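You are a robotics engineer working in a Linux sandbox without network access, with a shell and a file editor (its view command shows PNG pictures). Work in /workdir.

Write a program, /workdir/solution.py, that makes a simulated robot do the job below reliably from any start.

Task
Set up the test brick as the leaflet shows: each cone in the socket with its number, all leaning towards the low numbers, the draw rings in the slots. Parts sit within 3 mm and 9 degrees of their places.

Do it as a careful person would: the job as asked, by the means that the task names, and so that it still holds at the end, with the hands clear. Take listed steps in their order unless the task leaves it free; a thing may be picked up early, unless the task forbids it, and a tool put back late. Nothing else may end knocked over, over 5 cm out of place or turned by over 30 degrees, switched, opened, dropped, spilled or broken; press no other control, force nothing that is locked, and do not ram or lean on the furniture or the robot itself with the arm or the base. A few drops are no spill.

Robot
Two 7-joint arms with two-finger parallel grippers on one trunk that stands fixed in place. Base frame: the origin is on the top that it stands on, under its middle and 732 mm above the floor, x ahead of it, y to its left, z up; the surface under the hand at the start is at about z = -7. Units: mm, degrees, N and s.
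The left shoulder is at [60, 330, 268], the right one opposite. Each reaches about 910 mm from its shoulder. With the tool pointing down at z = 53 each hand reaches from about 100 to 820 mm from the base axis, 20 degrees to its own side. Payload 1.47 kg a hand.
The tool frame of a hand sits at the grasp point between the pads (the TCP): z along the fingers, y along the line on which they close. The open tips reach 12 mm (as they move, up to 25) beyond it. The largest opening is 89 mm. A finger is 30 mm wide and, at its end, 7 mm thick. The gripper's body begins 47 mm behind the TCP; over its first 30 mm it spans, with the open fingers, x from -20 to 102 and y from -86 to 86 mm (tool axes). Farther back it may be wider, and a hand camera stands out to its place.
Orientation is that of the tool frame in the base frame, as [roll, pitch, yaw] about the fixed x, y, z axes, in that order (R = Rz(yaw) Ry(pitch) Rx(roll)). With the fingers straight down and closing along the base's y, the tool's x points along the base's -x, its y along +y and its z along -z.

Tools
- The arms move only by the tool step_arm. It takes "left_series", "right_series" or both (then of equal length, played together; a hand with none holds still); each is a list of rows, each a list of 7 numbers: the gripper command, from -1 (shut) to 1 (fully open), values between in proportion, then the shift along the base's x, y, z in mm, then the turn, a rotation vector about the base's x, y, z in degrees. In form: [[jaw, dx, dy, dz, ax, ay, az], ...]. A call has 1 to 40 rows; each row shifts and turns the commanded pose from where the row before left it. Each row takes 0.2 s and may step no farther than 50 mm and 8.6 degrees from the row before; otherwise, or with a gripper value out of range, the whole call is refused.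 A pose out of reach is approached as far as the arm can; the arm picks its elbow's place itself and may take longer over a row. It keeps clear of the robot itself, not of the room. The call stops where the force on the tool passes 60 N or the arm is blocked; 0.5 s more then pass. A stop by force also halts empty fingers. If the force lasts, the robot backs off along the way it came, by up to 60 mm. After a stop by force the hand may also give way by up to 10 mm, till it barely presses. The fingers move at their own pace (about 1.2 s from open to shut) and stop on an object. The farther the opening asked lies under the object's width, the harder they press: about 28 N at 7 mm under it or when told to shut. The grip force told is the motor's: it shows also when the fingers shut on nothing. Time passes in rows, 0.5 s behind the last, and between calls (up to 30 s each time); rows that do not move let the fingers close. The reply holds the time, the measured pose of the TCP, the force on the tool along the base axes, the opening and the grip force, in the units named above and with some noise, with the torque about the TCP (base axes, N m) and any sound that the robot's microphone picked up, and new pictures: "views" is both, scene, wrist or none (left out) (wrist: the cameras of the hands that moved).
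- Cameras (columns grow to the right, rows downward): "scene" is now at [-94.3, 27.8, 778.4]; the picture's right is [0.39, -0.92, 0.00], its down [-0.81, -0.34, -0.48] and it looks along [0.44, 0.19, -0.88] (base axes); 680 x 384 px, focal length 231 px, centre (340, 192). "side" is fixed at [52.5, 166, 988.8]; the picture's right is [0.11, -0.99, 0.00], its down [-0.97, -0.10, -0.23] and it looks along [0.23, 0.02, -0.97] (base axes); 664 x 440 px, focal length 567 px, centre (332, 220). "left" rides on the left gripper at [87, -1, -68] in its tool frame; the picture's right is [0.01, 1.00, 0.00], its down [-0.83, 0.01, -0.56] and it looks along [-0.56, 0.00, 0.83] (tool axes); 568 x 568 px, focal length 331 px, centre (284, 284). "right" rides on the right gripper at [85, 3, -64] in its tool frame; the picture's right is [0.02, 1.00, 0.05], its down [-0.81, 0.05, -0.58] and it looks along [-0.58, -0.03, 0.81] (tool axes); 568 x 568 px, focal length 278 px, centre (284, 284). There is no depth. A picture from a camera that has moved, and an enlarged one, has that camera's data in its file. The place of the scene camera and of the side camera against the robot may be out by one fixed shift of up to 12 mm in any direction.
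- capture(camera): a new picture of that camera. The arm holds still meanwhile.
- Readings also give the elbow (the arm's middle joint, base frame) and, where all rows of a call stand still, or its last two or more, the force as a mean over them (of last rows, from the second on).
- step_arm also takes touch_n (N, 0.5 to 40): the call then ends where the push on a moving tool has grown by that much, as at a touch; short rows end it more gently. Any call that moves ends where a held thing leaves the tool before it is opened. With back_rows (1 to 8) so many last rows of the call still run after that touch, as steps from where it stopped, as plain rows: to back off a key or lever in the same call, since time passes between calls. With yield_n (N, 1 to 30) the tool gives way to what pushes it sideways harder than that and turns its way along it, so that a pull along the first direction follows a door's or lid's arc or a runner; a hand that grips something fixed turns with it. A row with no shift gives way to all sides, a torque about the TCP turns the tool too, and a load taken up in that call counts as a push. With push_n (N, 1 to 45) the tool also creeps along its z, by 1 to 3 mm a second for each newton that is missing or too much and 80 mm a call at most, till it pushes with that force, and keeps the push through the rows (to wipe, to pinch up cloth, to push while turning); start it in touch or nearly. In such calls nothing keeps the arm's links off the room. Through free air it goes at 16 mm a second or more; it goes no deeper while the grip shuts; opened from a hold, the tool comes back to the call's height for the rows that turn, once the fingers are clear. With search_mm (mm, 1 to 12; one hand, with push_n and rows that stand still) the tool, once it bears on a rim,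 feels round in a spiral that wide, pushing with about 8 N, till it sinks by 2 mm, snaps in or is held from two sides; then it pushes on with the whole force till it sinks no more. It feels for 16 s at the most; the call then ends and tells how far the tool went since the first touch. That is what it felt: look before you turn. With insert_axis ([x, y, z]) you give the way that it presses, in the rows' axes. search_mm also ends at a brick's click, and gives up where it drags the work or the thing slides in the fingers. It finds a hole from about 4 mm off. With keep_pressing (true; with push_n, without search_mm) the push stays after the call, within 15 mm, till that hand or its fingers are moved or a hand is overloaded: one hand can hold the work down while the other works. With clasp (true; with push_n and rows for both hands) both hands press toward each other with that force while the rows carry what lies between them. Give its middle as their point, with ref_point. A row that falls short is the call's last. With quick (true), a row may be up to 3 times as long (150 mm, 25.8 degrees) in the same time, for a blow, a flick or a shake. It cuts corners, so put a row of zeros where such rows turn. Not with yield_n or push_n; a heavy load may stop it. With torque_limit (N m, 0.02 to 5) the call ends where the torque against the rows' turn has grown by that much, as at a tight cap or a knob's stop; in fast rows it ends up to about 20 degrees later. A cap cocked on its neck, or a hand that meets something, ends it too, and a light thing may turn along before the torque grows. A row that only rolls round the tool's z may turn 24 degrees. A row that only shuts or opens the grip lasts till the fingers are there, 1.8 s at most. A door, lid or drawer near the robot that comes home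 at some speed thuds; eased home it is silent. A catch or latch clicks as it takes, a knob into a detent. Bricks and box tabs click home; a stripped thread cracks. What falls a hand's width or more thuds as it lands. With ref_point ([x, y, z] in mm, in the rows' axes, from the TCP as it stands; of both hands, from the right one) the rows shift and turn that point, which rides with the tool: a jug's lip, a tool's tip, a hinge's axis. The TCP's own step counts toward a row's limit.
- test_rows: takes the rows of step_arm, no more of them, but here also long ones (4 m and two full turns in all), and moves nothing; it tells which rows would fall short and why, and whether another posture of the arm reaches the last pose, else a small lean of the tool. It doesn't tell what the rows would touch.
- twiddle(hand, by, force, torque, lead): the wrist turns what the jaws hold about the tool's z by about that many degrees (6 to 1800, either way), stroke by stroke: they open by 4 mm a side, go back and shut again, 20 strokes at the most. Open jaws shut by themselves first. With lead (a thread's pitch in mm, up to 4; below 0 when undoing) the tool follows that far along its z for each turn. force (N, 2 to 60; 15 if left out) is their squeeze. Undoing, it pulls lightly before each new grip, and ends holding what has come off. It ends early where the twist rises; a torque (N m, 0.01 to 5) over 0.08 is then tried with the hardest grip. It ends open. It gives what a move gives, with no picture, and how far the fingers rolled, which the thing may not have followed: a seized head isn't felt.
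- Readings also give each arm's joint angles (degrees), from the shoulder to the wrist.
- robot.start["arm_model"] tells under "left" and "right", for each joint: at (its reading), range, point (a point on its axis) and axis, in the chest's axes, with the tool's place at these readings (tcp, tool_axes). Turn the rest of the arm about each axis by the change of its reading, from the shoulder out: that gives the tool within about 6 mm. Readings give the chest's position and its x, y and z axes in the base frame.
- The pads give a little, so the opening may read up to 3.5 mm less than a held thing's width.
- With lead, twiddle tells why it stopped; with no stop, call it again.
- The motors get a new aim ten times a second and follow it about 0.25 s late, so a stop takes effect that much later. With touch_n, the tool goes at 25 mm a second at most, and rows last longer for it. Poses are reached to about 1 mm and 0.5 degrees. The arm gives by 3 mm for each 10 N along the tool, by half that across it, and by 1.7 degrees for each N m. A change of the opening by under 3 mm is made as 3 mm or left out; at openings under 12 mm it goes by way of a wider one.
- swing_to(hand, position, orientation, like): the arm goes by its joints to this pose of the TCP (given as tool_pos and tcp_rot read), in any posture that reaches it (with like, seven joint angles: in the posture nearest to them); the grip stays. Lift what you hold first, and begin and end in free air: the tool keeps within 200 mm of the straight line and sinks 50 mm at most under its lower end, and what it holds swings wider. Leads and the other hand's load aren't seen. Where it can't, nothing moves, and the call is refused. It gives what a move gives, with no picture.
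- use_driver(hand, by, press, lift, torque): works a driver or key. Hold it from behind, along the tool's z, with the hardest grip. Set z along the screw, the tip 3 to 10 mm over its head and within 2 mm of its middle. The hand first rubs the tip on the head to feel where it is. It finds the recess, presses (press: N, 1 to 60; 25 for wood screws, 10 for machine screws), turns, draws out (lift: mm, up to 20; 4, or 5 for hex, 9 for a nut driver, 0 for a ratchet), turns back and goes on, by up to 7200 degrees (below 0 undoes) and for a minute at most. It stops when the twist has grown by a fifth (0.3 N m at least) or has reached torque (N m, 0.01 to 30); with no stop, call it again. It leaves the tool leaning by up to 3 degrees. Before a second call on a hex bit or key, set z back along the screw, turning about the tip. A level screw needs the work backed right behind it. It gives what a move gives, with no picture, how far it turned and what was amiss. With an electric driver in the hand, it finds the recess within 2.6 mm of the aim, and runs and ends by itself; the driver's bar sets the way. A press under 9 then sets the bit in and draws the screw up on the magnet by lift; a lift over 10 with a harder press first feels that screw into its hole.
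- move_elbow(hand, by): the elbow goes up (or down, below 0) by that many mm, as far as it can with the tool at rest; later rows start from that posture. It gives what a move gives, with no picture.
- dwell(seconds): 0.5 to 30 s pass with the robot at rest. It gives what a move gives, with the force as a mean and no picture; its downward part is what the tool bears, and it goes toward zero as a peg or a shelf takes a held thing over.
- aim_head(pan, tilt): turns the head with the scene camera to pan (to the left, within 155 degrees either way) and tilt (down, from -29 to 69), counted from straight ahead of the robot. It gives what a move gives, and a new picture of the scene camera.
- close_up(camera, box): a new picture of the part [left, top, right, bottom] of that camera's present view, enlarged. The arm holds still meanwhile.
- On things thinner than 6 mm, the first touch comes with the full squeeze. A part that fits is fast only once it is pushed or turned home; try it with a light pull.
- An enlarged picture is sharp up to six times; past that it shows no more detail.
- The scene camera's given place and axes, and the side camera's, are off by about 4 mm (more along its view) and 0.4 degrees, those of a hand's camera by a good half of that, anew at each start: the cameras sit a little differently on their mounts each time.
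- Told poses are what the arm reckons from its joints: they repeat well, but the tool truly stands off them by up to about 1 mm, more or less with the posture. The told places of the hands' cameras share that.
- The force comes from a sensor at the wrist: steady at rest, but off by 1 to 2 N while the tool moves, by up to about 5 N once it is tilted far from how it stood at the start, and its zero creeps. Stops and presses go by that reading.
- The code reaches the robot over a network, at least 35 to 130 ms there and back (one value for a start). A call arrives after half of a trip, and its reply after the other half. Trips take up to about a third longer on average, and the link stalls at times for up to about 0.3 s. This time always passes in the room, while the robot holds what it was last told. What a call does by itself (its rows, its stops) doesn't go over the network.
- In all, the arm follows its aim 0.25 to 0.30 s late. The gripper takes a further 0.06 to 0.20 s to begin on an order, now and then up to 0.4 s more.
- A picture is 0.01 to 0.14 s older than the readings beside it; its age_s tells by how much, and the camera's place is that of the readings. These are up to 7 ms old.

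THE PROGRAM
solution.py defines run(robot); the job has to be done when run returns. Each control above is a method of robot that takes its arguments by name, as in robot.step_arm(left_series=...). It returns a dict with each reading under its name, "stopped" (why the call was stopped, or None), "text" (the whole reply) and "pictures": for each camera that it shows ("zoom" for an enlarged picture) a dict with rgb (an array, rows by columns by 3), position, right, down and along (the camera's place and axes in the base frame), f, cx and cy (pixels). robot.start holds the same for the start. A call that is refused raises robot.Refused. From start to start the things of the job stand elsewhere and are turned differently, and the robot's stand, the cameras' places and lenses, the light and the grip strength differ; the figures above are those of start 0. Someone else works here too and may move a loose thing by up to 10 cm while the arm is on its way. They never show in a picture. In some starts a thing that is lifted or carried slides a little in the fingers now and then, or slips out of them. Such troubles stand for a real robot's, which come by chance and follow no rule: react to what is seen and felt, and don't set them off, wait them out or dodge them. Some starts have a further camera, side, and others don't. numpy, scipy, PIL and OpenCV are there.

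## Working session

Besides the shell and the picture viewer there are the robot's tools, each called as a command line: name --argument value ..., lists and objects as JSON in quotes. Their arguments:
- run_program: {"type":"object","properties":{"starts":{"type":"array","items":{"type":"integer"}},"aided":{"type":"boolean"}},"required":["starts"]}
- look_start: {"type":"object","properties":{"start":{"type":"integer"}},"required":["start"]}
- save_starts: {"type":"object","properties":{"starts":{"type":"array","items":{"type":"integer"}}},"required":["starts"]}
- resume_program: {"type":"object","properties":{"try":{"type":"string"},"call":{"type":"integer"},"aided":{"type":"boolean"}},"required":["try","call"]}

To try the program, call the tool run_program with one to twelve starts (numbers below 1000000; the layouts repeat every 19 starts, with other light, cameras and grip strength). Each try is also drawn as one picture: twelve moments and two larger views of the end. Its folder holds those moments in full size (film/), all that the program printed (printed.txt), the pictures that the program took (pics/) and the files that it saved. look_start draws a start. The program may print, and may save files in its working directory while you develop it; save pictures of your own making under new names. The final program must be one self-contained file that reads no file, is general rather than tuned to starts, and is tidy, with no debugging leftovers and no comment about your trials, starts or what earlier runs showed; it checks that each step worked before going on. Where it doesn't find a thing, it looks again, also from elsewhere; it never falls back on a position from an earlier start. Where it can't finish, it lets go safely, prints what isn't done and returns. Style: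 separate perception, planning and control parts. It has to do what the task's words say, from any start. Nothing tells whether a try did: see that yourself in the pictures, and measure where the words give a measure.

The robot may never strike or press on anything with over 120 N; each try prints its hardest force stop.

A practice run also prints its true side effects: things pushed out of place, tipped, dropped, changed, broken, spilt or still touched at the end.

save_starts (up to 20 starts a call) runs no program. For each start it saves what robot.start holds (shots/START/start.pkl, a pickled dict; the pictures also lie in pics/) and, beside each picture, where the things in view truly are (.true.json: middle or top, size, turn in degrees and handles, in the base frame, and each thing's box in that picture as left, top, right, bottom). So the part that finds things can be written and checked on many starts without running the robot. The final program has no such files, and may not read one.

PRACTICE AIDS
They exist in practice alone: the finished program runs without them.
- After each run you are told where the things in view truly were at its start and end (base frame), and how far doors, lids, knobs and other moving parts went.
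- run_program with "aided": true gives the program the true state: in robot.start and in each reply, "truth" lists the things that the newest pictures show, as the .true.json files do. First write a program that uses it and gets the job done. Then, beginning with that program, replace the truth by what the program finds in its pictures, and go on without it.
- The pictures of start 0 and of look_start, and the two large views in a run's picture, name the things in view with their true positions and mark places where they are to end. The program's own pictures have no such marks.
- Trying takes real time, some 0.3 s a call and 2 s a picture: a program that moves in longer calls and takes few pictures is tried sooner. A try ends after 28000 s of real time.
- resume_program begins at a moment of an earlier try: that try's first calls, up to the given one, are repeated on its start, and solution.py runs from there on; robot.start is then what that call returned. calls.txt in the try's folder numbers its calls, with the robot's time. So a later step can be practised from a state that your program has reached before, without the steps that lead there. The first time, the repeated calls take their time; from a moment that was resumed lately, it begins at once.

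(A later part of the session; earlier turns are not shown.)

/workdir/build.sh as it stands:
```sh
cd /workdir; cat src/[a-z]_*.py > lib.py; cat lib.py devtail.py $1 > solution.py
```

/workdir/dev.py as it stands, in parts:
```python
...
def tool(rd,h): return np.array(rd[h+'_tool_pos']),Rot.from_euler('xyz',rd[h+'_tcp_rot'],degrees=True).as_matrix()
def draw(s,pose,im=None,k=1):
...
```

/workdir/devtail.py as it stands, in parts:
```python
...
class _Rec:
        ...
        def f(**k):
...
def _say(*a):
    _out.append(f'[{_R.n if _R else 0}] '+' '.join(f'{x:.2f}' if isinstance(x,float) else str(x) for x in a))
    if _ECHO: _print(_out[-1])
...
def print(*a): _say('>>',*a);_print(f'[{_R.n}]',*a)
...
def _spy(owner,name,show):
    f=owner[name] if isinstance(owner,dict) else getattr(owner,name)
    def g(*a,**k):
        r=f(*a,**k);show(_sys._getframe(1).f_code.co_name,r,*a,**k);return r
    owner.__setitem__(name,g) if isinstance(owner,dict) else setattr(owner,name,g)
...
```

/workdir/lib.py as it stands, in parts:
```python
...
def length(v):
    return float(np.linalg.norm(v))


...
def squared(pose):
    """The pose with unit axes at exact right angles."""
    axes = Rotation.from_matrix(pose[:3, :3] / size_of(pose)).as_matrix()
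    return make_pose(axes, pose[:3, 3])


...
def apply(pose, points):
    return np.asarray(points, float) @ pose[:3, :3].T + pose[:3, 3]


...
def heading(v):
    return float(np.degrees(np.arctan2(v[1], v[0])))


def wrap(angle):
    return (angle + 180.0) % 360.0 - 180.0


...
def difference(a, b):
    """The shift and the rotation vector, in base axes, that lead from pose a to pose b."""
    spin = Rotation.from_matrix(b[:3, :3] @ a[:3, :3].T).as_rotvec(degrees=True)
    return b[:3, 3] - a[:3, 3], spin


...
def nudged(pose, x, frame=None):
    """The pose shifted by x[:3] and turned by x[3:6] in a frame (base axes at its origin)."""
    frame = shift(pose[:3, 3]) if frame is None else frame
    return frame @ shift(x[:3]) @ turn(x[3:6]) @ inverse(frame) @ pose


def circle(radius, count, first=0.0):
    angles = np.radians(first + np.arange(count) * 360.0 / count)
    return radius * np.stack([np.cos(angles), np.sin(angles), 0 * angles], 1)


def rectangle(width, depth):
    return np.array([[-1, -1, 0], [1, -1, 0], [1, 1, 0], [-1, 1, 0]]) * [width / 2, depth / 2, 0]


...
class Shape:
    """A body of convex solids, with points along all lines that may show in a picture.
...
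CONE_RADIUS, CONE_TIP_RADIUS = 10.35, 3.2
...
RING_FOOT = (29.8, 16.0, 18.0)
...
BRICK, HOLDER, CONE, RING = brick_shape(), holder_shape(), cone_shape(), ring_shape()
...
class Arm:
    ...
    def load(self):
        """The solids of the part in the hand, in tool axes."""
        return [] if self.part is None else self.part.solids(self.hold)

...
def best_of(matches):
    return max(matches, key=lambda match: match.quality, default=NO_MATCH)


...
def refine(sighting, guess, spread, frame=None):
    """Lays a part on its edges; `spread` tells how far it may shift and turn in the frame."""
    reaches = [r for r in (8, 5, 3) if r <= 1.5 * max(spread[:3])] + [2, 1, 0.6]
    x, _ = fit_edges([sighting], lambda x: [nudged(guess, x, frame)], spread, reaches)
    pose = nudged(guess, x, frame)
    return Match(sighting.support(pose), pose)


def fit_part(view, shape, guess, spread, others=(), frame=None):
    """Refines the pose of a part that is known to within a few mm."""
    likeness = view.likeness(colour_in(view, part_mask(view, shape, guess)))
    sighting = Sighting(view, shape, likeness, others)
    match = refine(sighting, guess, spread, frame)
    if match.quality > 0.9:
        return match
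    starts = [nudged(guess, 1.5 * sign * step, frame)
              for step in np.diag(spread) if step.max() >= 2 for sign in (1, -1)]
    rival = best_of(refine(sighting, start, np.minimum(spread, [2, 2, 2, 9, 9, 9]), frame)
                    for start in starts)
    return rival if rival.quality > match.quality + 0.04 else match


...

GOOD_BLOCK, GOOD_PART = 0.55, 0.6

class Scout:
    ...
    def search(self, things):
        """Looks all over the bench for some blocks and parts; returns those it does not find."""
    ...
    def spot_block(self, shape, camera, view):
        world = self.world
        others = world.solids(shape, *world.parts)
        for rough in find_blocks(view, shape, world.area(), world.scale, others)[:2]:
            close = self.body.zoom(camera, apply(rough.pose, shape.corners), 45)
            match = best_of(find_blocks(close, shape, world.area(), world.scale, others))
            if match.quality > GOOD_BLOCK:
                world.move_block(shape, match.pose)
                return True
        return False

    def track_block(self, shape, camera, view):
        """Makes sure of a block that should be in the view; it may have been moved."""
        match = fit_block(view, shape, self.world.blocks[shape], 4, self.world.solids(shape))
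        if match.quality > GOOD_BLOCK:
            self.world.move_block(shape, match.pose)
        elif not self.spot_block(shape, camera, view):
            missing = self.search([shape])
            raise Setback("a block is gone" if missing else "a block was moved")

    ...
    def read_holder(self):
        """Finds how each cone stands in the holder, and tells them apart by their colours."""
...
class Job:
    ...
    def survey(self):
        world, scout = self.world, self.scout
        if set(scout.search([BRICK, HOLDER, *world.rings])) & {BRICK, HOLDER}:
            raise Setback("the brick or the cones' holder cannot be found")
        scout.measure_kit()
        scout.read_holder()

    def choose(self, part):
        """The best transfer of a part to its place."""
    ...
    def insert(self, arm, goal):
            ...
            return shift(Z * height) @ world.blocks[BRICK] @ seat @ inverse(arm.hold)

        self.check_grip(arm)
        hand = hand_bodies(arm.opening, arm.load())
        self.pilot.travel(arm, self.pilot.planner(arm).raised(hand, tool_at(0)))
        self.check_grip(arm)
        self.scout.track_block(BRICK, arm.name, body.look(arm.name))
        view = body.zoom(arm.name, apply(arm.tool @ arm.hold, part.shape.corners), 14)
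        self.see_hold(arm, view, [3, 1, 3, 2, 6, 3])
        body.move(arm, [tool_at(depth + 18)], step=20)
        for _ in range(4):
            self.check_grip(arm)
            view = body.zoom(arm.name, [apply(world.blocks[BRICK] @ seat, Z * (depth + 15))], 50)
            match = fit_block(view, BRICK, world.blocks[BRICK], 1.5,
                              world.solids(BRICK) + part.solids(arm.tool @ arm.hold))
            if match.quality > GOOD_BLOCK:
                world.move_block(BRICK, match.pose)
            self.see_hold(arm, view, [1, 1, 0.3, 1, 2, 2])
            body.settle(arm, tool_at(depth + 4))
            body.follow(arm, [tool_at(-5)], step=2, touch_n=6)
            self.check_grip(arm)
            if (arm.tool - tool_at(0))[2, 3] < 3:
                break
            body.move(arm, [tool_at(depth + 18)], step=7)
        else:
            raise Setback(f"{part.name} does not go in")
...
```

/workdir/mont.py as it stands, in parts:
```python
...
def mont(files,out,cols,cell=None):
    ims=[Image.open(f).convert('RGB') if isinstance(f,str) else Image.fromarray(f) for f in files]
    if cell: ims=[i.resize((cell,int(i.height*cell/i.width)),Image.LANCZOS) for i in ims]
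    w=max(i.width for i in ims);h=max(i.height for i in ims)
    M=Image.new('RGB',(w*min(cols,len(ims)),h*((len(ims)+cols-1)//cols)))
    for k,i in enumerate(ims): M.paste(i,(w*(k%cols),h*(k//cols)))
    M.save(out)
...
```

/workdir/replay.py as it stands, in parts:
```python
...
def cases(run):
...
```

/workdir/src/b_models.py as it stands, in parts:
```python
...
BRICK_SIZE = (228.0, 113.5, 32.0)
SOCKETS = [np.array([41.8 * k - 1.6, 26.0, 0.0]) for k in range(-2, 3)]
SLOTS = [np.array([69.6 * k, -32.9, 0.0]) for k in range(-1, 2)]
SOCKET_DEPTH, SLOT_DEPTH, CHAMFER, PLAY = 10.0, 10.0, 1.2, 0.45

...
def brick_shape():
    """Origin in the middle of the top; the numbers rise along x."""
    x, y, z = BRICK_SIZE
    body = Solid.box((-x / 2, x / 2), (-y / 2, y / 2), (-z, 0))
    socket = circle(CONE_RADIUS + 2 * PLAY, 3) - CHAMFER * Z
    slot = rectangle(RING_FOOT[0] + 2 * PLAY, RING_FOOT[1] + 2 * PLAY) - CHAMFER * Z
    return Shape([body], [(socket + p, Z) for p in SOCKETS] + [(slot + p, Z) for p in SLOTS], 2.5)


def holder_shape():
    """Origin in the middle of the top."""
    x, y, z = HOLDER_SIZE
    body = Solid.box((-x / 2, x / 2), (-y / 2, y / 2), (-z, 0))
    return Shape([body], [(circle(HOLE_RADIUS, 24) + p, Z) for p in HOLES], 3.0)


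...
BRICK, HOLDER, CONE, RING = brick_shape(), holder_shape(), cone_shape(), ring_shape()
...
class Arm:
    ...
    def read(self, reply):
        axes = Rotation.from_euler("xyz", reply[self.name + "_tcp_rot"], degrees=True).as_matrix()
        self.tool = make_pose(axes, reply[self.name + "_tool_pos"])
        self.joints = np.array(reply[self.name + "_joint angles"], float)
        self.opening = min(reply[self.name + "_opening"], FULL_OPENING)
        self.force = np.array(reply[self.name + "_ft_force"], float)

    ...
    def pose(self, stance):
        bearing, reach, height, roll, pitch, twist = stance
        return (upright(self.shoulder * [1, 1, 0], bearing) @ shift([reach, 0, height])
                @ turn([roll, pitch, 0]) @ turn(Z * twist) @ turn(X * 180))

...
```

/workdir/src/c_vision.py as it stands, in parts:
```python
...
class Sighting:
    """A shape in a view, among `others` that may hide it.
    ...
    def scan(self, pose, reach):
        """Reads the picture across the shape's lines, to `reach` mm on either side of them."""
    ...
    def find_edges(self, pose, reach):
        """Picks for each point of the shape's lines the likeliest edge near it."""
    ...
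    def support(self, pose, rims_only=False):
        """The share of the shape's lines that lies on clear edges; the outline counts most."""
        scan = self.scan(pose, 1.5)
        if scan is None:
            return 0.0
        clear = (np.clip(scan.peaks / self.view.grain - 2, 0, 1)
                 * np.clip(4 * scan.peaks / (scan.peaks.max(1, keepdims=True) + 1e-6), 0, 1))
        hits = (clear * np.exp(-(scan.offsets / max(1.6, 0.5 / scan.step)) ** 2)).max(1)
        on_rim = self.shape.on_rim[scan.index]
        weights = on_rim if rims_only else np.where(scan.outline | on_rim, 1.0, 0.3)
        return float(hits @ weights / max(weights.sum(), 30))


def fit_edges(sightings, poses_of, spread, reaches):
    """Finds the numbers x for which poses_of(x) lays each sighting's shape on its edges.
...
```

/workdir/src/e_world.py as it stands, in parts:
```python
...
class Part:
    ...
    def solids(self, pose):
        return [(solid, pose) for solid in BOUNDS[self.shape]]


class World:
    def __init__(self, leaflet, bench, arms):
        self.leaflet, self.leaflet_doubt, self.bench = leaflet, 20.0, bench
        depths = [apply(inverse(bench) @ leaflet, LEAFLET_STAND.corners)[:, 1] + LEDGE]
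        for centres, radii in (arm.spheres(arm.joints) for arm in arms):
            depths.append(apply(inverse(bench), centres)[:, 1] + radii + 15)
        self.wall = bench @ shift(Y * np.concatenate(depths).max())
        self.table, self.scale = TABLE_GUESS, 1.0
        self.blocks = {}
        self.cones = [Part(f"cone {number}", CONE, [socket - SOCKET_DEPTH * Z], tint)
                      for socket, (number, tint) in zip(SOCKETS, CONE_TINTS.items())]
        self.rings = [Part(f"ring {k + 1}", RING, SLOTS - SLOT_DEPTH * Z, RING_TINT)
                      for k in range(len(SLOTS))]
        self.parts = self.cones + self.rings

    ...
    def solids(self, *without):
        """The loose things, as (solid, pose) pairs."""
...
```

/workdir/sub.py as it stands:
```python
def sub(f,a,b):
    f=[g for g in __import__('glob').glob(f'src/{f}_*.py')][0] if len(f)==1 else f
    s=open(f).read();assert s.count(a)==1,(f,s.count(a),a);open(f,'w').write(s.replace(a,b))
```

View /workdir/v/a.png

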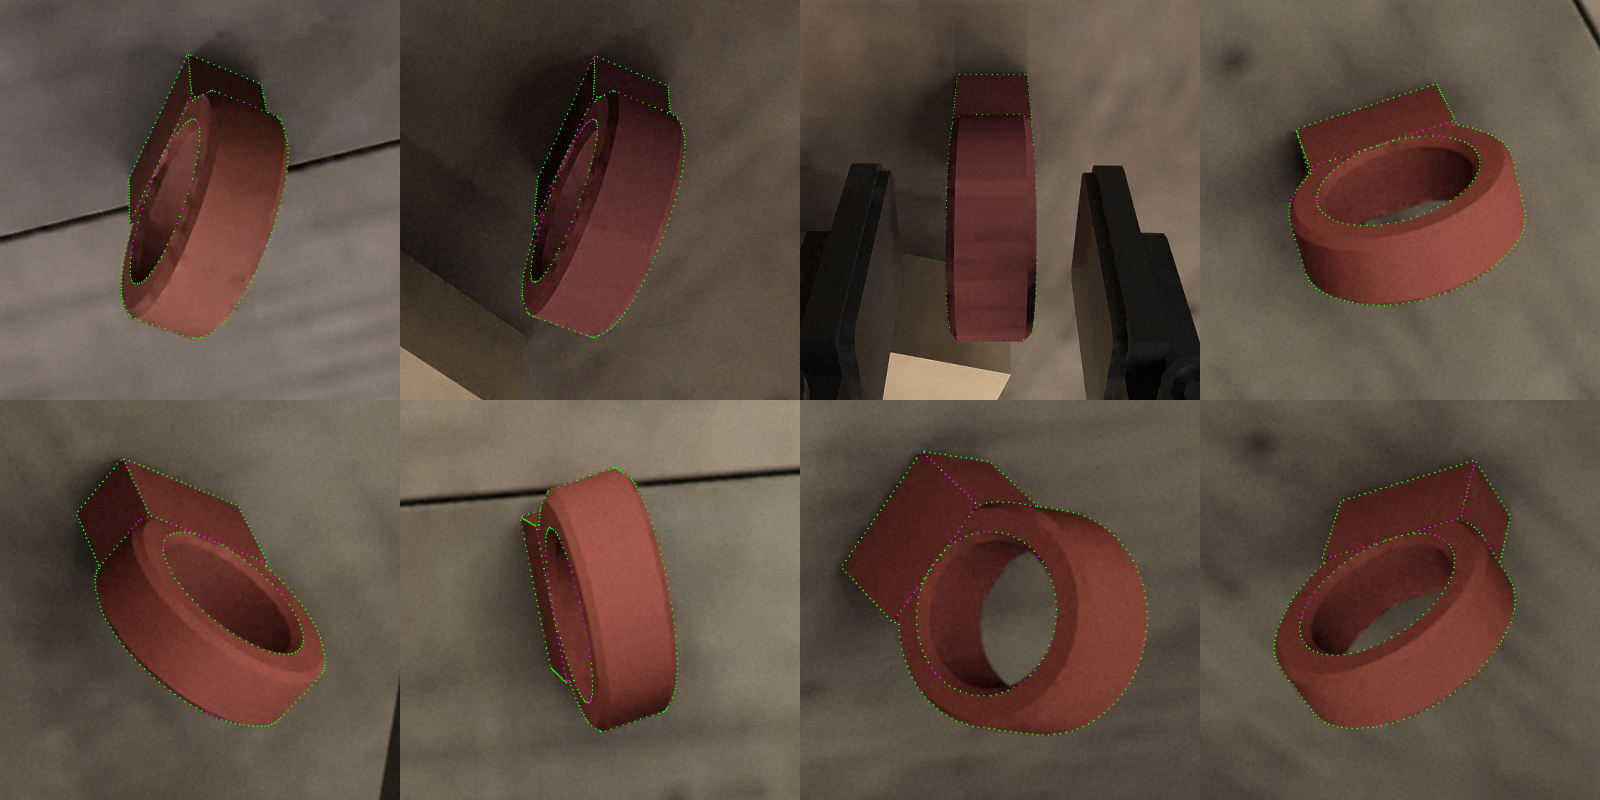

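```bash
cd /workdir; python - <<'E'
from sub import sub
sub('b',"21.9, 15.0, 15.1, 33.6","21.9, 15.9, 15.1, 33.2")
sub('b',"(29.8, 16.0, 18.0)","(29.9, 16.0, 18.0)")
sub('b',"bevel=1.7","bevel=1.6")
E
sh build.sh
cat > t17.py <<'E'
from dev import *;import lib,replay,sys;from lib import *
def mk(p):
    a,da,b,sa,sb,ta,tb,px,ox,oy,qx,qy=p
    rims=[]
    for e,d,f,g in((a,da,sa,ta),(b,0,sb,tb)):
        rims+=[(circle(CONE_RADIUS+2*e,3)+[px*k+ox,oy,-d],Z) for k in range(-2,3)]+[(rectangle(RING_FOOT[0]+2*f,RING_FOOT[1]+2*g)+[qx*k,qy,-d],Z) for k in(-1,0,1)]
    return Shape(BRICK.solids,rims,2.5)
D=[]
for run in('runs/007_start2','runs/008_start0','runs/008_start1','runs/008_start3'):
    for c in replay.cases(run):
        if c['fn']=='fit_block' and c['caller']=='insert':
            a=replay.dec(c['args'],lib);D.append((a[0],c['result'][1],a[4]))
        if c['fn']=='measure_block':
            a=replay.dec(c['args'],lib);D+=[(v,c['result'][1],a[3]) for v in a[0]]
print(len(D))
def ev(p,show=False):
    sh=mk(p);out=[];ims=[]
    for v,P,o in D:
        s=Sighting(v,sh,None,o);f=lambda x:[nudged(P,x)]
        x,_=fit_edges([s],f,[1,1,.5,0,0,.5],[1,.6]);q=f(x)[0];out.append(s.support(q))
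        if show:
            s.find_edges(q,.6);im=draw(s,q,k=2);ims.append(im[250:750,350:850])
    if show: mont([ims[i] for i in(0,3,4,11,19,27)],'v/a.png',3);print(np.array(out))
    return -np.mean(out)
p=np.array([.45,1.2,1.65,.45,1.65,.45,1.65,41.8,-1.6,26,69.6,-32.9]);b=ev(p);print(b)
for st in (.3,.15,.07):
    for i in range(12):
        for sg in (1,-1):
            q=p.copy();q[i]+=sg*st;e=ev(q)
            if e<b: b,p=e,q;break
    print(p,b)
ev(p,True)
E
time python t17.py
```

```text
32
-0.8300726255546247
[  0.45   1.5    1.65   0.45   1.35   0.45   1.35  41.8   -1.9   25.7   69.6  -32.9 ] -0.8600121713134743
[  0.45   1.5    1.5    0.3    1.35   0.45   1.35  41.8   -1.9   25.7   69.6  -32.9 ] -0.8701913083314268
[  0.45   1.57   1.5    0.37   1.35   0.45   1.35  41.8   -1.9   25.7   69.6  -32.9 ] -0.8711702079553427
[0.87 0.88 0.85 0.93 0.95 0.84 0.83 0.95 0.96 0.84 0.89 0.86 0.88 0.81 0.82 0.93 0.95 0.8  0.81 0.83 0.89 0.91 0.86 0.9  0.77 0.78 0.8  0.89 0.93 0.87 0.91 0.87]
real	0m21.493s
user	0m21.490s
sys	0m0.248s
```

View /workdir/v/a.png

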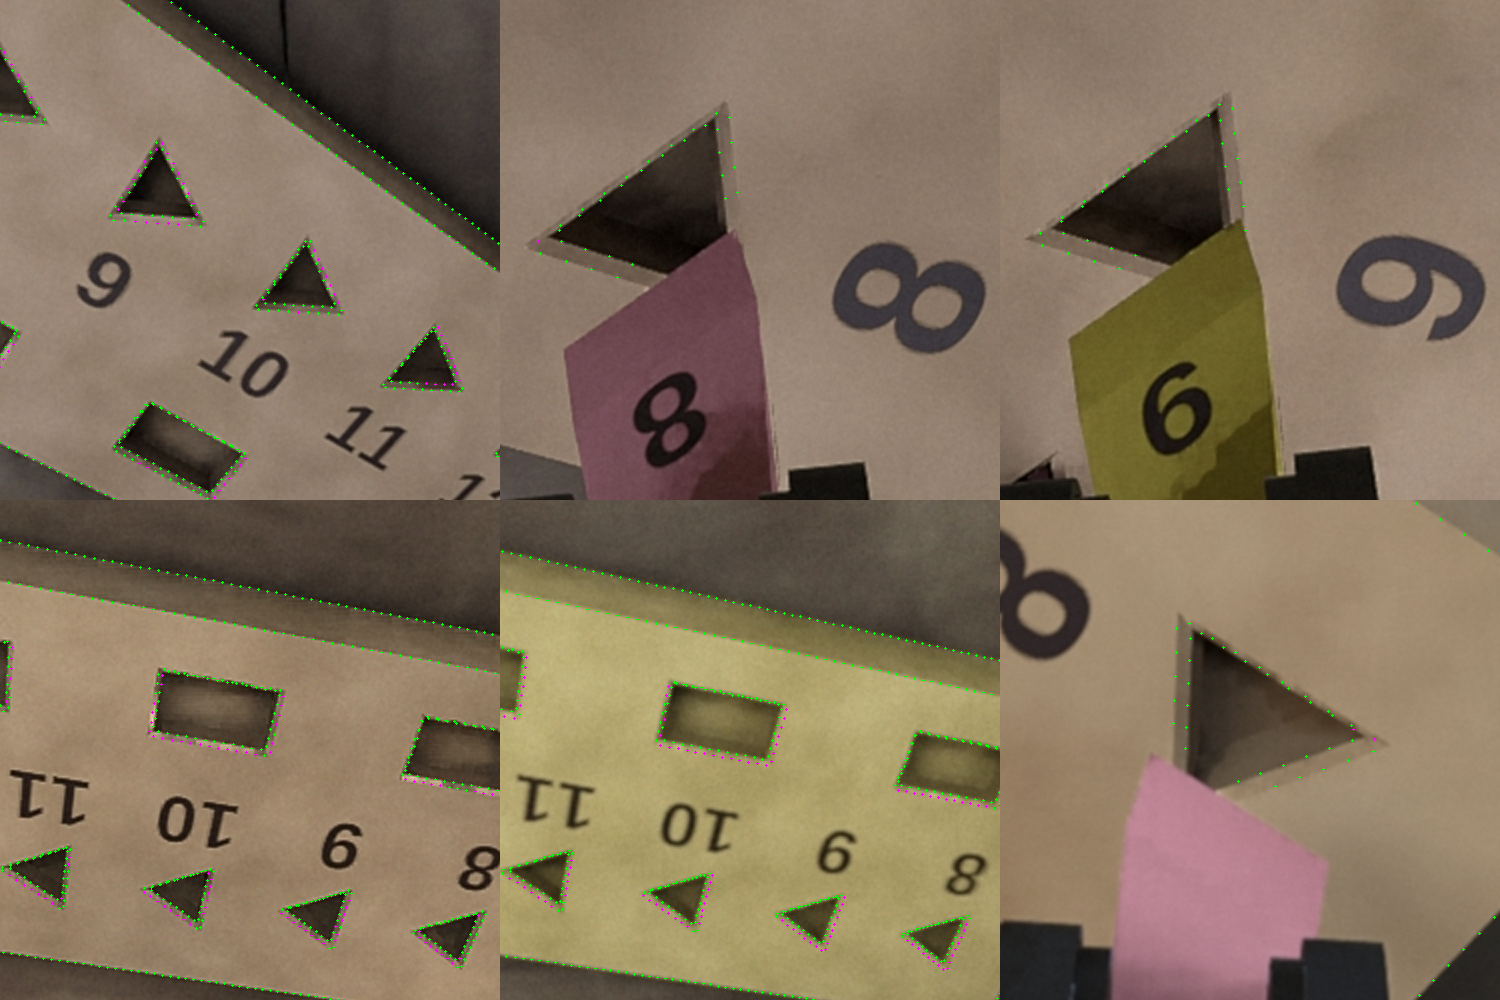

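```bash
cd /workdir; python - <<'E'
from sub import sub
sub('b',"41.8 * k - 1.6, 26.0","41.8 * k - 1.9, 25.7")
sub('b',"SOCKET_DEPTH, SLOT_DEPTH, CHAMFER, PLAY = 10.0, 10.0, 1.2, 0.45","""SOCKET_DEPTH, SLOT_DEPTH = 10.0, 10.0
CHAMFER = ((1.42, 0.0), (0.42, 1.55))  # The play and the depth at its upper and lower edge.""")
s=open('src/b_models.py').read()
a=s.index("    socket = circle(CONE_RADIUS");b=s.index("def holder_shape")
s=s[:a]+'''    rims = []
    for play, depth in CHAMFER:
        rims += [circle(CONE_RADIUS + 2 * play, 3) + p - depth * Z for p in SOCKETS]
        rims += [rectangle(*np.add(RING_FOOT[:2], 2 * play)) + p - depth * Z for p in SLOTS]
    return Shape([body], [(rim, Z) for rim in rims], 2.0)


'''+s[b:]
open('src/b_models.py','w').write(s)
E
sh build.sh
cat > ev.py <<'E'
"""ev.py fn[,fn] runglob [perturb|false] [thr]"""
from dev import *;import lib,replay,sys,collections;from lib import *
NM={BRICK:'test brick',HOLDER:'cone holder',CONE:'firing cone',RING:'draw ring'}
def err(sh,pose,truth):
    T=[t for t in truth or [] if t['name']==NM[sh]]
    if pose is None or not T: return np.full(4,np.nan)
    c=apply(pose,sh.middle);t=min(T,key=lambda t:length(c-t['centre']));e=wrap(heading(pose[:3,0])-t['yaw'])
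    return np.array([*(c-t['centre']),wrap(2*e)/2 if sh is RING else e])
if __name__=='__main__':
  fns=sys.argv[1].split(',');mode=sys.argv[3] if len(sys.argv)>3 else '';thr=float(sys.argv[4]) if len(sys.argv)>4 else .65
  rng=np.random.default_rng(0);Q=collections.defaultdict(list)
  for run in sorted(glob.glob('runs/'+sys.argv[2])):
    if not os.path.exists(run+'/trace.txt'): continue
    for c in replay.cases(run):
        if c['fn'] not in fns: continue
        a=replay.dec(c['args'],lib);kw={k:replay.dec(x,lib) for k,x in c['kw'].items()};f=getattr(lib,c['fn'])
        sh=CONE if c['fn']=='find_cone_in_hole' else a[1]
        if mode=='perturb':
            r0=f(*a,**kw)
            a[2]=nudged(r0.pose,rng.uniform(-1.5,1.5,6)*a[3],a[5] if len(a)>5 else None) if c['fn']=='fit_part' else nudged(r0.pose,rng.uniform(-1.5,1.5,6)*a[3]*[1,1,0,0,0,.3])
        if mode=='false':
            d=circle(1,1,rng.uniform(0,360))[0];a[2]=nudged(a[2],[*d*16,0,0,60 if c['fn']=='fit_part' else 0])
        r=f(*a,**kw)
        if c['fn']=='find_cone_in_hole': r=r[0]
        if c['fn']=='find_blocks':
            for m in r:
                e=err(sh,m.pose,c['truth'])
                if not np.isnan(e[0]): Q['block '+str(length(e)<20)].append(m.quality)
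                if (length(e)<20)!=(m.quality>thr) and not np.isnan(e[0]): print(run,c['n'],NM[sh],round(m.quality,2),e)
            continue
        e=err(sh,r.pose,c['truth']);Q[c['caller']+' '+NM[sh]].append(r.quality)
        if mode=='perturb':
            d=np.abs(apply(r.pose,sh.corners)-apply(r0.pose,sh.corners)).max()
            if d>1.5 and r.quality<r0.quality-.05: print(run,c['n'],c['caller'],NM[sh],round(r0.quality,2),round(r.quality,2),round(d,1))
        elif (r.quality>thr) if mode=='false' else (r.quality<thr or abs(e[3])>5): print(run,c['n'],c['caller'],NM[sh],round(r.quality,2),e)
  for k,q in Q.items(): print(k,len(q),np.percentile(q,[0,10,50,90,100]))
E
export OMP_NUM_THREADS=1; (python ev.py fit_part,fit_block,find_cone_in_hole '00[78]*' > a.txt & (python ev.py fit_part,fit_block '00[78]*' false .5; python ev.py fit_part,fit_block '00[78]*' perturb) > b.txt; wait); cat a.txt b.txt
```

```text
runs/007_start2 11 track_block test brick 0.42 [-0.24 -0.03 -3.89  0.14]
runs/007_start2 16 track_block test brick 0.47 [-1.91  2.52 -3.86  0.11]
runs/007_start2 21 track_block test brick 0.49 [ 1.31  3.05 -3.93  0.09]
runs/008_start0 14 track_block test brick 0.65 [ 0.31  1.4   1.62 -0.23]
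runs/008_start0 27 read_holder firing cone 0.27 [ -1.25  -3.15   0.16 -70.94]
runs/008_start0 27 read_holder firing cone 0.13 [-1.28  5.77  0.16 78.54]
runs/008_start0 149 track_block test brick 0.61 [ 0.71  0.4   0.2  -0.44]
runs/008_start0 180 track_block test brick 0.62 [-0.19  0.08  0.22 -0.42]
runs/008_start0 188 track_block test brick 0.63 [-0.14  0.12  0.16 -0.41]
runs/008_start0 196 track_block test brick 0.64 [-0.36 -0.07  0.11 -0.4 ]
runs/008_start1 101 track_block test brick 0.39 [ 1.21  1.36 -3.09 -0.04]
runs/008_start1 106 track_block test brick 0.43 [ 0.56 -1.2  -3.12  0.92]
runs/008_start1 111 track_block test brick 0.42 [ 2.79  1.87 -3.11 -0.15]
runs/008_start1 194 see_hold firing cone 0.52 [ 1.31  0.18 -0.13 -1.99]
runs/008_start3 24 track_block cone holder 0.41 [-2.81 -7.25  1.08 -0.18]
runs/008_start3 187 track_block test brick 0.61 [ 0.66 -1.13  1.76  0.02]
runs/008_start3 195 track_block test brick 0.65 [ 0.91 -1.27  1.29  0.09]
runs/008_start3 203 track_block test brick 0.63 [ 0.89 -1.06  1.24  0.18]
track_block test brick 37 [0.39 0.46 0.73 0.81 0.84]
track_block cone holder 13 [0.41 0.75 0.8  0.87 0.88]
read_holder firing cone 45 [0.13 0.87 0.95 0.98 0.99]
confirm firing cone 64 [0.91 0.94 0.99 1.   1.  ]
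see_hold firing cone 39 [0.52 0.95 0.99 1.   1.  ]
insert test brick 20 [0.8  0.81 0.88 0.95 0.96]
confirm draw ring 5 [0.94 0.94 0.97 0.98 0.99]
runs/008_start0 30 track_block cone holder 0.5 [ -8.16 -13.25   0.05  -0.2 ]
track_block test brick 37 [0.1  0.14 0.24 0.38 0.43]
track_block cone holder 13 [0.12 0.24 0.32 0.48 0.5 ]
confirm firing cone 64 [0.04 0.07 0.16 0.3  0.49]
see_hold firing cone 39 [0.03 0.09 0.25 0.36 0.43]
insert test brick 20 [0.03 0.05 0.08 0.14 0.29]
confirm draw ring 5 [0.06 0.09 0.21 0.24 0.26]
runs/007_start2 73 see_hold firing cone 1.0 0.77 5.7
runs/007_start2 109 see_hold firing cone 1.0 0.68 1.7
runs/007_start2 161 see_hold firing cone 0.97 0.9 2.1
runs/007_start2 163 see_hold firing cone 0.95 0.64 1.6
runs/008_start0 45 see_hold firing cone 0.99 0.91 2.7
runs/008_start0 72 see_hold firing cone 1.0 0.93 1.7
runs/008_start0 100 see_hold firing cone 0.99 0.6 7.4
runs/008_start0 102 see_hold firing cone 0.99 0.53 1.9
runs/008_start0 150 see_hold firing cone 0.97 0.86 2.6
runs/008_start1 160 confirm firing cone 0.99 0.93 1.7
runs/008_start1 192 see_hold firing cone 0.99 0.9 1.6
runs/008_start1 194 insert test brick 0.86 0.54 1.8
runs/008_start1 241 confirm firing cone 0.97 0.87 2.3
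runs/008_start1 253 confirm firing cone 0.92 0.75 2.1
runs/008_start3 47 see_hold firing cone 0.99 0.9 7.1
runs/008_start3 159 see_hold firing cone 0.99 0.85 7.0
track_block test brick 37 [0.4  0.47 0.72 0.82 0.87]
track_block cone holder 13 [0.71 0.75 0.81 0.88 0.88]
confirm firing cone 64 [0.75 0.93 0.98 1.   1.  ]
see_hold firing cone 39 [0.53 0.67 0.97 0.99 0.99]
insert test brick 20 [0.54 0.8  0.89 0.95 0.97]
confirm draw ring 5 [0.93 0.94 0.97 0.98 0.98]
```

```bash
cd /workdir; python - <<'E'
from sub import sub
sub('c',"np.where(scan.outline | on_rim, 1.0, 0.3)","np.where(scan.outline, 1.0, 0.3 + 0.2 * on_rim)")
sub('d',"if match.quality > 0.9:","if match.quality > 0.96:")
sub('d',"""    return rival if rival.quality > match.quality + 0.04 else match""","""    rival = best_of([rival, refine(sighting, rival.pose, np.minimum(spread, [2, 2, 2, 9, 9, 9]), frame)])
    return rival if rival.quality > match.quality + 0.03 else match""")
sub('h',"0.55, 0.6","0.58, 0.72")
sub('e',"""        self.leaflet, self.leaflet_doubt, self.bench = leaflet, 20.0, bench
""","""        self.leaflet, self.leaflet_doubt, self.bench, self.arms = leaflet, 20.0, bench, arms
""")
s=open('src/e_world.py').read()
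s+='''
    def screens(self, *without):
        """What may hide a thing from a camera: the loose things and those in the hands."""
        return self.solids(*without) + [pair for arm in self.arms if arm.part not in without
                                        for pair in arm.load()]
'''
open('src/e_world.py','w').write(s)
sub('h',"others = world.solids(shape, *world.parts)","others = world.screens(shape, *(part for part in world.parts if part.pose is not None))")
sub('h',"4, self.world.solids(shape))","4, self.world.screens(shape))")
sub('h',"""1.5,
                              world.solids(BRICK) + part.solids(arm.tool @ arm.hold))""","1.5, world.screens(BRICK))")
sub('h',"""        if set(scout.search([BRICK, HOLDER, *world.rings])) & {BRICK, HOLDER}:""","""        if scout.search([BRICK, HOLDER]):""")
sub('h',"""        scout.read_holder()
""","""        scout.read_holder()
        scout.search(world.rings)
""")
sub('h',"[3, 1, 3, 2, 6, 3]","[3, 1, 3, 4, 6, 3]")
sub('h',"[1, 1, 0.3, 1, 2, 2]","[2, 1, 1, 3, 3, 2]")
E
cat >> devtail.py <<'E'
def _held(c,r,j,arm,*a,**k):
    p=arm.tool@arm.hold;_say('  hold',np.array(difference(squared(_H.get(arm.part,arm.hold)),squared(arm.hold))).ravel(),float(arm.opening));_H[arm.part]=arm.hold
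_H={}
_spy(Job,'see_hold',_held)
_spy(Job,'take',lambda c,r,j,p,t:_H.__setitem__(p,t.arm.hold))
E
sh build.sh
```

```text
(no output)
```

run_program --starts '[4,5,6,7,8,9]' --aided true

```text
start 4: the program ran to its end; ended at 155 s after 148 calls; force stops 0; side effects: none; picture: runs/009_start4/film.png
truly, at the start (base frame, mm): firing cone middle [111.0, -94.0, 43.0], turned -123.0 degrees; firing cone middle [225.0, -42.0, 43.0], turned -44.0 degrees; firing cone middle [199.0, -91.0, 43.0], turned -21.0 degrees; firing cone middle [87.0, -44.0, 43.0], turned -142.0 degrees; firing cone middle [155.0, -43.0, 43.0], turned -36.0 degrees; draw ring middle [597.0, -500.0, 26.0], turned 153.0 degrees; draw ring middle [242.0, -289.0, 26.0], turned -66.0 degrees; draw ring middle [541.0, -318.0, 26.0], turned -74.0 degrees; leaflet middle [566.0, -12.0, 142.0], turned -40.0 degrees; test brick middle [379.0, -228.0, 15.0], turned -40.0 degrees; cone holder middle [157.0, -67.0, 8.0], turned 1.0 degrees
truly, at the end (base frame, mm): firing cone middle [394.0, -207.0, 56.0], turned -40.0 degrees; firing cone middle [87.0, -44.0, 43.0], turned -142.0 degrees; firing cone middle [155.0, -43.0, 43.0], turned -36.0 degrees; draw ring middle [597.0, -500.0, 26.0], turned 153.0 degrees; draw ring middle [242.0, -289.0, 26.0], turned -66.0 degrees; draw ring middle [541.0, -318.0, 26.0], turned -74.0 degrees; cone holder middle [157.0, -67.0, 8.0], turned 1.0 degrees; test brick middle [379.0, -227.0, 15.0], turned -41.0 degrees; leaflet middle [566.0, -12.0, 142.0], turned -40.0 degrees
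[125] cone 11 is not between the fingers
[136] cone 11 is not between the fingers
[147] cone 11 is not between the fingers
[148] Not done: gave up
cpu 21

start 5: the program ran to its end; ended at 305 s after 281 calls; force stops 0; side effects: none; picture: runs/009_start5/film.png
truly, at the start (base frame, mm): firing cone middle [205.0, 589.0, 39.0], turned 42.0 degrees; firing cone middle [207.0, 504.0, 39.0], turned -95.0 degrees; firing cone middle [255.0, 617.0, 39.0], turned 35.0 degrees; firing cone middle [261.0, 479.0, 39.0], turned 20.0 degrees; firing cone middle [257.0, 547.0, 39.0], turned -41.0 degrees; draw ring middle [365.0, 161.0, 22.0], turned -100.0 degrees; draw ring middle [202.0, -107.0, 22.0], turned -168.0 degrees; draw ring middle [141.0, 111.0, 22.0], turned 23.0 degrees; leaflet middle [595.0, 258.0, 136.0], turned -82.0 degrees; cone holder middle [233.0, 546.0, 4.0], turned -87.0 degrees; test brick middle [264.0, 231.0, 11.0], turned -106.0 degrees; brush jar middle [648.0, -259.0, 63.0], turned -176.0 degrees
truly, at the end (base frame, mm): firing cone middle [312.0, 298.0, 52.0], turned -107.0 degrees; firing cone middle [300.0, 260.0, 52.0], turned -107.0 degrees; firing cone middle [289.0, 221.0, 52.0], turned -106.0 degrees; firing cone middle [279.0, 184.0, 52.0], turned -107.0 degrees; firing cone middle [267.0, 145.0, 52.0], turned -107.0 degrees; draw ring middle [217.0, 173.0, 43.0], turned -106.0 degrees; draw ring middle [236.0, 236.0, 43.0], turned -106.0 degrees; draw ring middle [254.0, 299.0, 43.0], turned 73.0 degrees; brush jar middle [648.0, -259.0, 63.0], turned -176.0 degrees; leaflet middle [595.0, 258.0, 136.0], turned -82.0 degrees
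cpu 27

start 6: the program ran to its end; ended at 327 s after 291 calls; force stops 0; side effects: none; picture: runs/009_start6/film.png
truly, at the start (base frame, mm): firing cone middle [176.0, 72.0, 36.0], turned -74.0 degrees; firing cone middle [170.0, 133.0, 36.0], turned 118.0 degrees; firing cone middle [248.0, 39.0, 36.0], turned -160.0 degrees; firing cone middle [292.0, 77.0, 36.0], turned -104.0 degrees; firing cone middle [231.0, 103.0, 36.0], turned 27.0 degrees; draw ring middle [611.0, -61.0, 20.0], turned -155.0 degrees; draw ring middle [541.0, -94.0, 20.0], turned 108.0 degrees; draw ring middle [320.0, -217.0, 20.0], turned 80.0 degrees; test brick middle [422.0, -164.0, 9.0], turned -48.0 degrees; leaflet middle [600.0, 118.0, 116.0], turned -34.0 degrees; cone holder middle [222.0, 80.0, 2.0], turned -23.0 degrees
truly, at the end (base frame, mm): firing cone middle [390.0, -85.0, 49.0], turned -49.0 degrees; firing cone middle [415.0, -115.0, 49.0], turned -49.0 degrees; firing cone middle [442.0, -144.0, 49.0], turned -49.0 degrees; firing cone middle [467.0, -174.0, 49.0], turned -49.0 degrees; firing cone middle [493.0, -204.0, 49.0], turned -49.0 degrees; draw ring middle [401.0, -182.0, 40.0], turned 131.0 degrees; draw ring middle [358.0, -133.0, 40.0], turned 131.0 degrees; draw ring middle [443.0, -231.0, 40.0], turned 130.0 degrees; leaflet middle [600.0, 118.0, 116.0], turned -34.0 degrees; cone holder middle [222.0, 80.0, 2.0], turned -23.0 degrees
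cpu 28

start 7: the program ran to its end; ended at 319 s after 276 calls; force stops 0; side effects: none; picture: runs/009_start7/film.png
truly, at the start (base frame, mm): firing cone middle [329.0, 570.0, 37.0], turned 23.0 degrees; firing cone middle [328.0, 499.0, 37.0], turned 26.0 degrees; firing cone middle [332.0, 431.0, 37.0], turned 84.0 degrees; firing cone middle [278.0, 458.0, 37.0], turned 154.0 degrees; firing cone middle [278.0, 537.0, 37.0], turned -122.0 degrees; draw ring middle [144.0, 233.0, 20.0], turned -169.0 degrees; draw ring middle [559.0, 7.0, 20.0], turned 22.0 degrees; draw ring middle [477.0, -2.0, 20.0], turned 37.0 degrees; leaflet middle [546.0, 378.0, 135.0], turned -81.0 degrees; cone holder middle [303.0, 498.0, 2.0], turned -89.0 degrees; brush jar middle [655.0, -181.0, 60.0], turned -158.0 degrees; test brick middle [314.0, 232.0, 8.0], turned -99.0 degrees
truly, at the end (base frame, mm): firing cone middle [352.0, 308.0, 50.0], turned -98.0 degrees; firing cone middle [345.0, 268.0, 50.0], turned -99.0 degrees; firing cone middle [339.0, 229.0, 50.0], turned -99.0 degrees; firing cone middle [333.0, 190.0, 50.0], turned -99.0 degrees; firing cone middle [327.0, 150.0, 50.0], turned -99.0 degrees; draw ring middle [283.0, 236.0, 41.0], turned -99.0 degrees; draw ring middle [294.0, 303.0, 41.0], turned 81.0 degrees; draw ring middle [272.0, 171.0, 41.0], turned 81.0 degrees; brush jar middle [655.0, -181.0, 60.0], turned -158.0 degrees
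cpu 27

start 8: the program ran to its end; ended at 295 s after 285 calls; force stops 0; side effects: none; picture: runs/009_start8/film.png
truly, at the start (base frame, mm): firing cone middle [225.0, 107.0, 35.0], turned -86.0 degrees; firing cone middle [214.0, 174.0, 35.0], turned -126.0 degrees; firing cone middle [238.0, 43.0, 35.0], turned 157.0 degrees; firing cone middle [170.0, 139.0, 35.0], turned -75.0 degrees; firing cone middle [181.0, 60.0, 35.0], turned 135.0 degrees; draw ring middle [454.0, -259.0, 18.0], turned -105.0 degrees; draw ring middle [394.0, -366.0, 18.0], turned 109.0 degrees; draw ring middle [438.0, -409.0, 18.0], turned -59.0 degrees; test brick middle [283.0, -166.0, 7.0], turned -35.0 degrees; leaflet middle [623.0, -95.0, 121.0], turned -74.0 degrees; cone holder middle [202.0, 104.0, 1.0], turned -80.0 degrees
truly, at the end (base frame, mm): firing cone middle [237.0, -99.0, 48.0], turned -34.0 degrees; firing cone middle [269.0, -121.0, 48.0], turned -34.0 degrees; firing cone middle [301.0, -143.0, 48.0], turned -34.0 degrees; firing cone middle [333.0, -165.0, 48.0], turned -34.0 degrees; firing cone middle [366.0, -187.0, 48.0], turned -34.0 degrees; draw ring middle [325.0, -226.0, 39.0], turned -34.0 degrees; draw ring middle [218.0, -153.0, 39.0], turned 146.0 degrees; draw ring middle [272.0, -189.0, 39.0], turned -34.0 degrees; leaflet middle [623.0, -95.0, 121.0], turned -74.0 degrees
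cpu 27

start 9: the program ran to its end; ended at 302 s after 273 calls; force stops 0; side effects: none; picture: runs/009_start9/film.png
truly, at the start (base frame, mm): firing cone middle [370.0, 259.0, 39.0], turned 112.0 degrees; firing cone middle [434.0, 371.0, 39.0], turned -158.0 degrees; firing cone middle [431.0, 300.0, 39.0], turned -168.0 degrees; firing cone middle [491.0, 341.0, 39.0], turned 123.0 degrees; firing cone middle [365.0, 321.0, 39.0], turned 75.0 degrees; draw ring middle [37.0, 115.0, 21.0], turned 142.0 degrees; draw ring middle [333.0, 50.0, 21.0], turned -123.0 degrees; draw ring middle [148.0, 187.0, 21.0], turned 81.0 degrees; leaflet middle [497.0, -32.0, 129.0], turned -128.0 degrees; cone holder middle [415.0, 321.0, 2.0], turned -145.0 degrees; test brick middle [223.0, 108.0, 9.0], turned -102.0 degrees
truly, at the end (base frame, mm): firing cone middle [267.0, 186.0, 53.0], turned -102.0 degrees; firing cone middle [258.0, 145.0, 53.0], turned -103.0 degrees; firing cone middle [248.0, 104.0, 53.0], turned -103.0 degrees; firing cone middle [240.0, 63.0, 53.0], turned -102.0 degrees; firing cone middle [231.0, 22.0, 53.0], turned -102.0 degrees; draw ring middle [176.0, 46.0, 43.0], turned -103.0 degrees; draw ring middle [191.0, 114.0, 43.0], turned -102.0 degrees; draw ring middle [206.0, 183.0, 43.0], turned 78.0 degrees; leaflet middle [497.0, -32.0, 129.0], turned -128.0 degrees
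cpu 22
```

```bash
cd /workdir; cat > odd.py <<'E'
import sys,glob,re,numpy as np
for f in sorted(glob.glob(f'runs/{sys.argv[1]}*/trace.txt')):
    print('==',f[5:-10]);g=False
    for l in open(f):
        l=re.sub(r'\s+',' ',l.strip());w=l.split(' ')
        v=lambda:np.array(re.findall(r'\[([^\]]*)\]',l)[1].split(),float)
        if len(w)<2: continue
        if w[1]=='gauge': g=True
        if (w[1] in('>>','!','STOP','REFUSED','Traceback') or w[1]=='TOUCH' and not 3.5<v()[2]<6.8 or w[1]=='hold' and np.abs(v()).max()>2.5
            or len(w)>4 and g and (w[2] in('fit_part','find_part') and float(w[4])<.85 or w[2]=='fit_block' and float(w[4])<.65) or w[1]=='CHOOSE' and float(w[5])>6): print(l[:170])
E
python odd.py 009
```

```text
== 009_start4
[23] track_block fit_block holder 0.29 [148.5 -62. 8.2] yaw 0.3 tilt 0.0 ERR [-8.5 5. 0.2] -0.7 t0
[125] confirm fit_part cone 0.51 [ 87.7 -44.3 42.9] yaw -142.9 tilt 0.0 ERR [ 0.7 -0.3 -0.1] -0.9 t0
[125] >> cone 11 is not between the fingers
[130] CHOOSE cone 11 right 6.22 0.30 11.23 [ 83.3 285.9 63.6 11.6 -5.5 43.2] [ 15.8 379.1 77. -10.5 7.4 -146.8]
[136] confirm fit_part cone 0.47 [ 87.7 -44.3 43. ] yaw -142.7 tilt 0.0 ERR [ 0.7 -0.3 -0. ] -0.7 t0
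[136] >> cone 11 is not between the fingers
[147] confirm fit_part cone 0.49 [ 87.8 -44.5 43. ] yaw -142.9 tilt 0.2 ERR [ 0.8 -0.5 -0. ] -0.9 t0
[147] >> cone 11 is not between the fingers
[148] >> Not done: gave up
== 009_start5
[26] track_block fit_block holder 0.58 [227.5 545.2 5. ] yaw -87.2 tilt 0.0 ERR [-5.5 -0.8 1. ] -0.2 t0
[34] spot_part find_part ring 0.82 [362.1 154.8 22.6] yaw -100.5 tilt 0.0 ERR [-2.9 -6.2 0.6] -0.5 t0
[35] spot_part find_part ring 0.79 [ 198.5 -109.3 22.6] yaw 10.7 tilt 0.0 ERR [-3.5 -2.3 0.6] -1.3 t0
[36] spot_part find_part ring 0.72 [139.8 106.8 22.6] yaw 21.7 tilt 0.0 ERR [-1.2 -4.2 0.6] -1.3 t0
[162] hold [-1.4 0.4 -0.4 -1.9 3.4 0.3] 10.40
[196] insert fit_block brick 0.59 [264.4 229. 11.4] yaw -106.6 tilt 0.0 ERR [-0.6 0. 0.4] -0.6 t0
[199] TOUCH True [ 0.4 -0.5 12.3 0.2 0.1 0. ] [-0.2 0.3 -0.3]
[201] insert fit_block brick 0.63 [265.1 228.3 11.4] yaw -106.6 tilt 0.0 ERR [0.1 0.3 0.4] -0.6 t0
[206] TOUCH True [ 0.2 -0.4 12. -0.3 -0.2 -0.2] [ 0. 0.5 -0.3]
[208] insert fit_block brick 0.64 [265.3 227.4 11.3] yaw -106.6 tilt 0.0 ERR [0.3 0.4 0.3] -0.6 t0
== 009_start6
[43] spot_part find_part ring 0.18 [ 951.6 -193.7 19.3] yaw 136.9 tilt 0.0 ERR [ 340.6 -132.7 -0.7] -68.1 t0
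[44] spot_part find_part ring 0.20 [ 952.1 -193.9 19.3] yaw 137.1 tilt 0.0 ERR [ 341.1 -132.9 -0.7] -67.9 t0
[46] spot_part find_part ring 0.77 [533. -94. 19.3] yaw 109.1 tilt 0.0 ERR [-8. 0. -0.7] 1.1 t0
[47] spot_part find_part ring 0.83 [601.9 -61.1 19.3] yaw 24.7 tilt 0.0 ERR [-9.1 -0.1 -0.7] -0.3 t0
[232] insert fit_block brick 0.61 [ 423.1 -163.2 8.5] yaw -48.9 tilt 0.0 ERR [ 0.1 -0.2 -0.5] 0.1 t0
[237] TOUCH True [ 0.9 0.3 12. 0. 0. 0. ] [ 0.5 -0.6 0.3]
[239] insert fit_block brick 0.61 [ 423.5 -162.9 8.5] yaw -49.0 tilt 0.0 ERR [-0.5 -0.9 -0.5] 0.0 t0
[244] TOUCH True [ 0.3 -0. 12.2 0.3 -0.1 0. ] [ 0.5 -0.4 0.5]
[246] insert fit_block brick 0.59 [ 423.4 -162.9 8.5] yaw -49.0 tilt 0.0 ERR [-0.6 -0.9 -0.5] -0.0 t0
== 009_start7
[33] spot_part find_part ring 0.83 [477.8 2.2 18.9] yaw -143.6 tilt 0.0 ERR [ 0.8 4.2 -1.1] -0.6 t0
[34] spot_part find_part ring 0.82 [558.4 11.2 18.9] yaw 21.1 tilt 0.0 ERR [-0.6 4.2 -1.1] -0.9 t0
[35] spot_part find_part ring 0.78 [145.8 235.2 18.9] yaw -168.7 tilt 0.0 ERR [ 1.8 2.2 -1.1] 0.3 t0
[210] spot_part find_part ring 0.42 [554.6 3.9 18.9] yaw 23.0 tilt 0.0 ERR [-4.4 -3.1 -1.1] 1.0 t0
== 009_start8
[36] spot_part find_part ring 0.52 [ 394.5 -378.5 12.2] yaw 119.0 tilt 77.3 ERR [ 0.5 -12.5 -5.8] 10.0 t0
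[38] spot_part find_part ring 0.52 [ 394.5 -378.6 12.2] yaw 118.8 tilt 77.3 ERR [ 0.5 -12.6 -5.8] 9.8 t0
[39] spot_part find_part ring 0.53 [ 394.5 -378.6 12.2] yaw 118.8 tilt 77.3 ERR [ 0.5 -12.6 -5.8] 9.8 t0
[152] hold [-1.4 2.3 0.5 -3.3 -1. 0.7] 10.50
[180] see_hold fit_part cone 0.71 [ 358.6 -189.2 142.7] yaw -34.9 tilt 2.8 ERR [ 0.6 -0.2 0.7] 0.1 t4
[182] hold [-1. -1.5 -0. 3.5 -0.6 0.1] 10.50
[243] insert fit_block brick 0.64 [ 287.5 -163.8 7.7] yaw -34.6 tilt 0.0 ERR [-0.5 0.2 0.7] 0.4 t0
== 009_start9
[22] track_block fit_block holder 0.48 [402.6 312.2 2. ] yaw -144.5 tilt 0.0 ERR [-12.4 -8.8 -0. ] 0.5 t0
[31] spot_part find_part ring 0.81 [139.6 179.9 20.7] yaw 81.3 tilt 0.0 ERR [-8.4 -7.1 -0.3] 0.3 t0
[165] TOUCH True [ 0.5 -0.7 13.4 -0.1 0. -0.1] [-0.4 -0.2 0. ]
```

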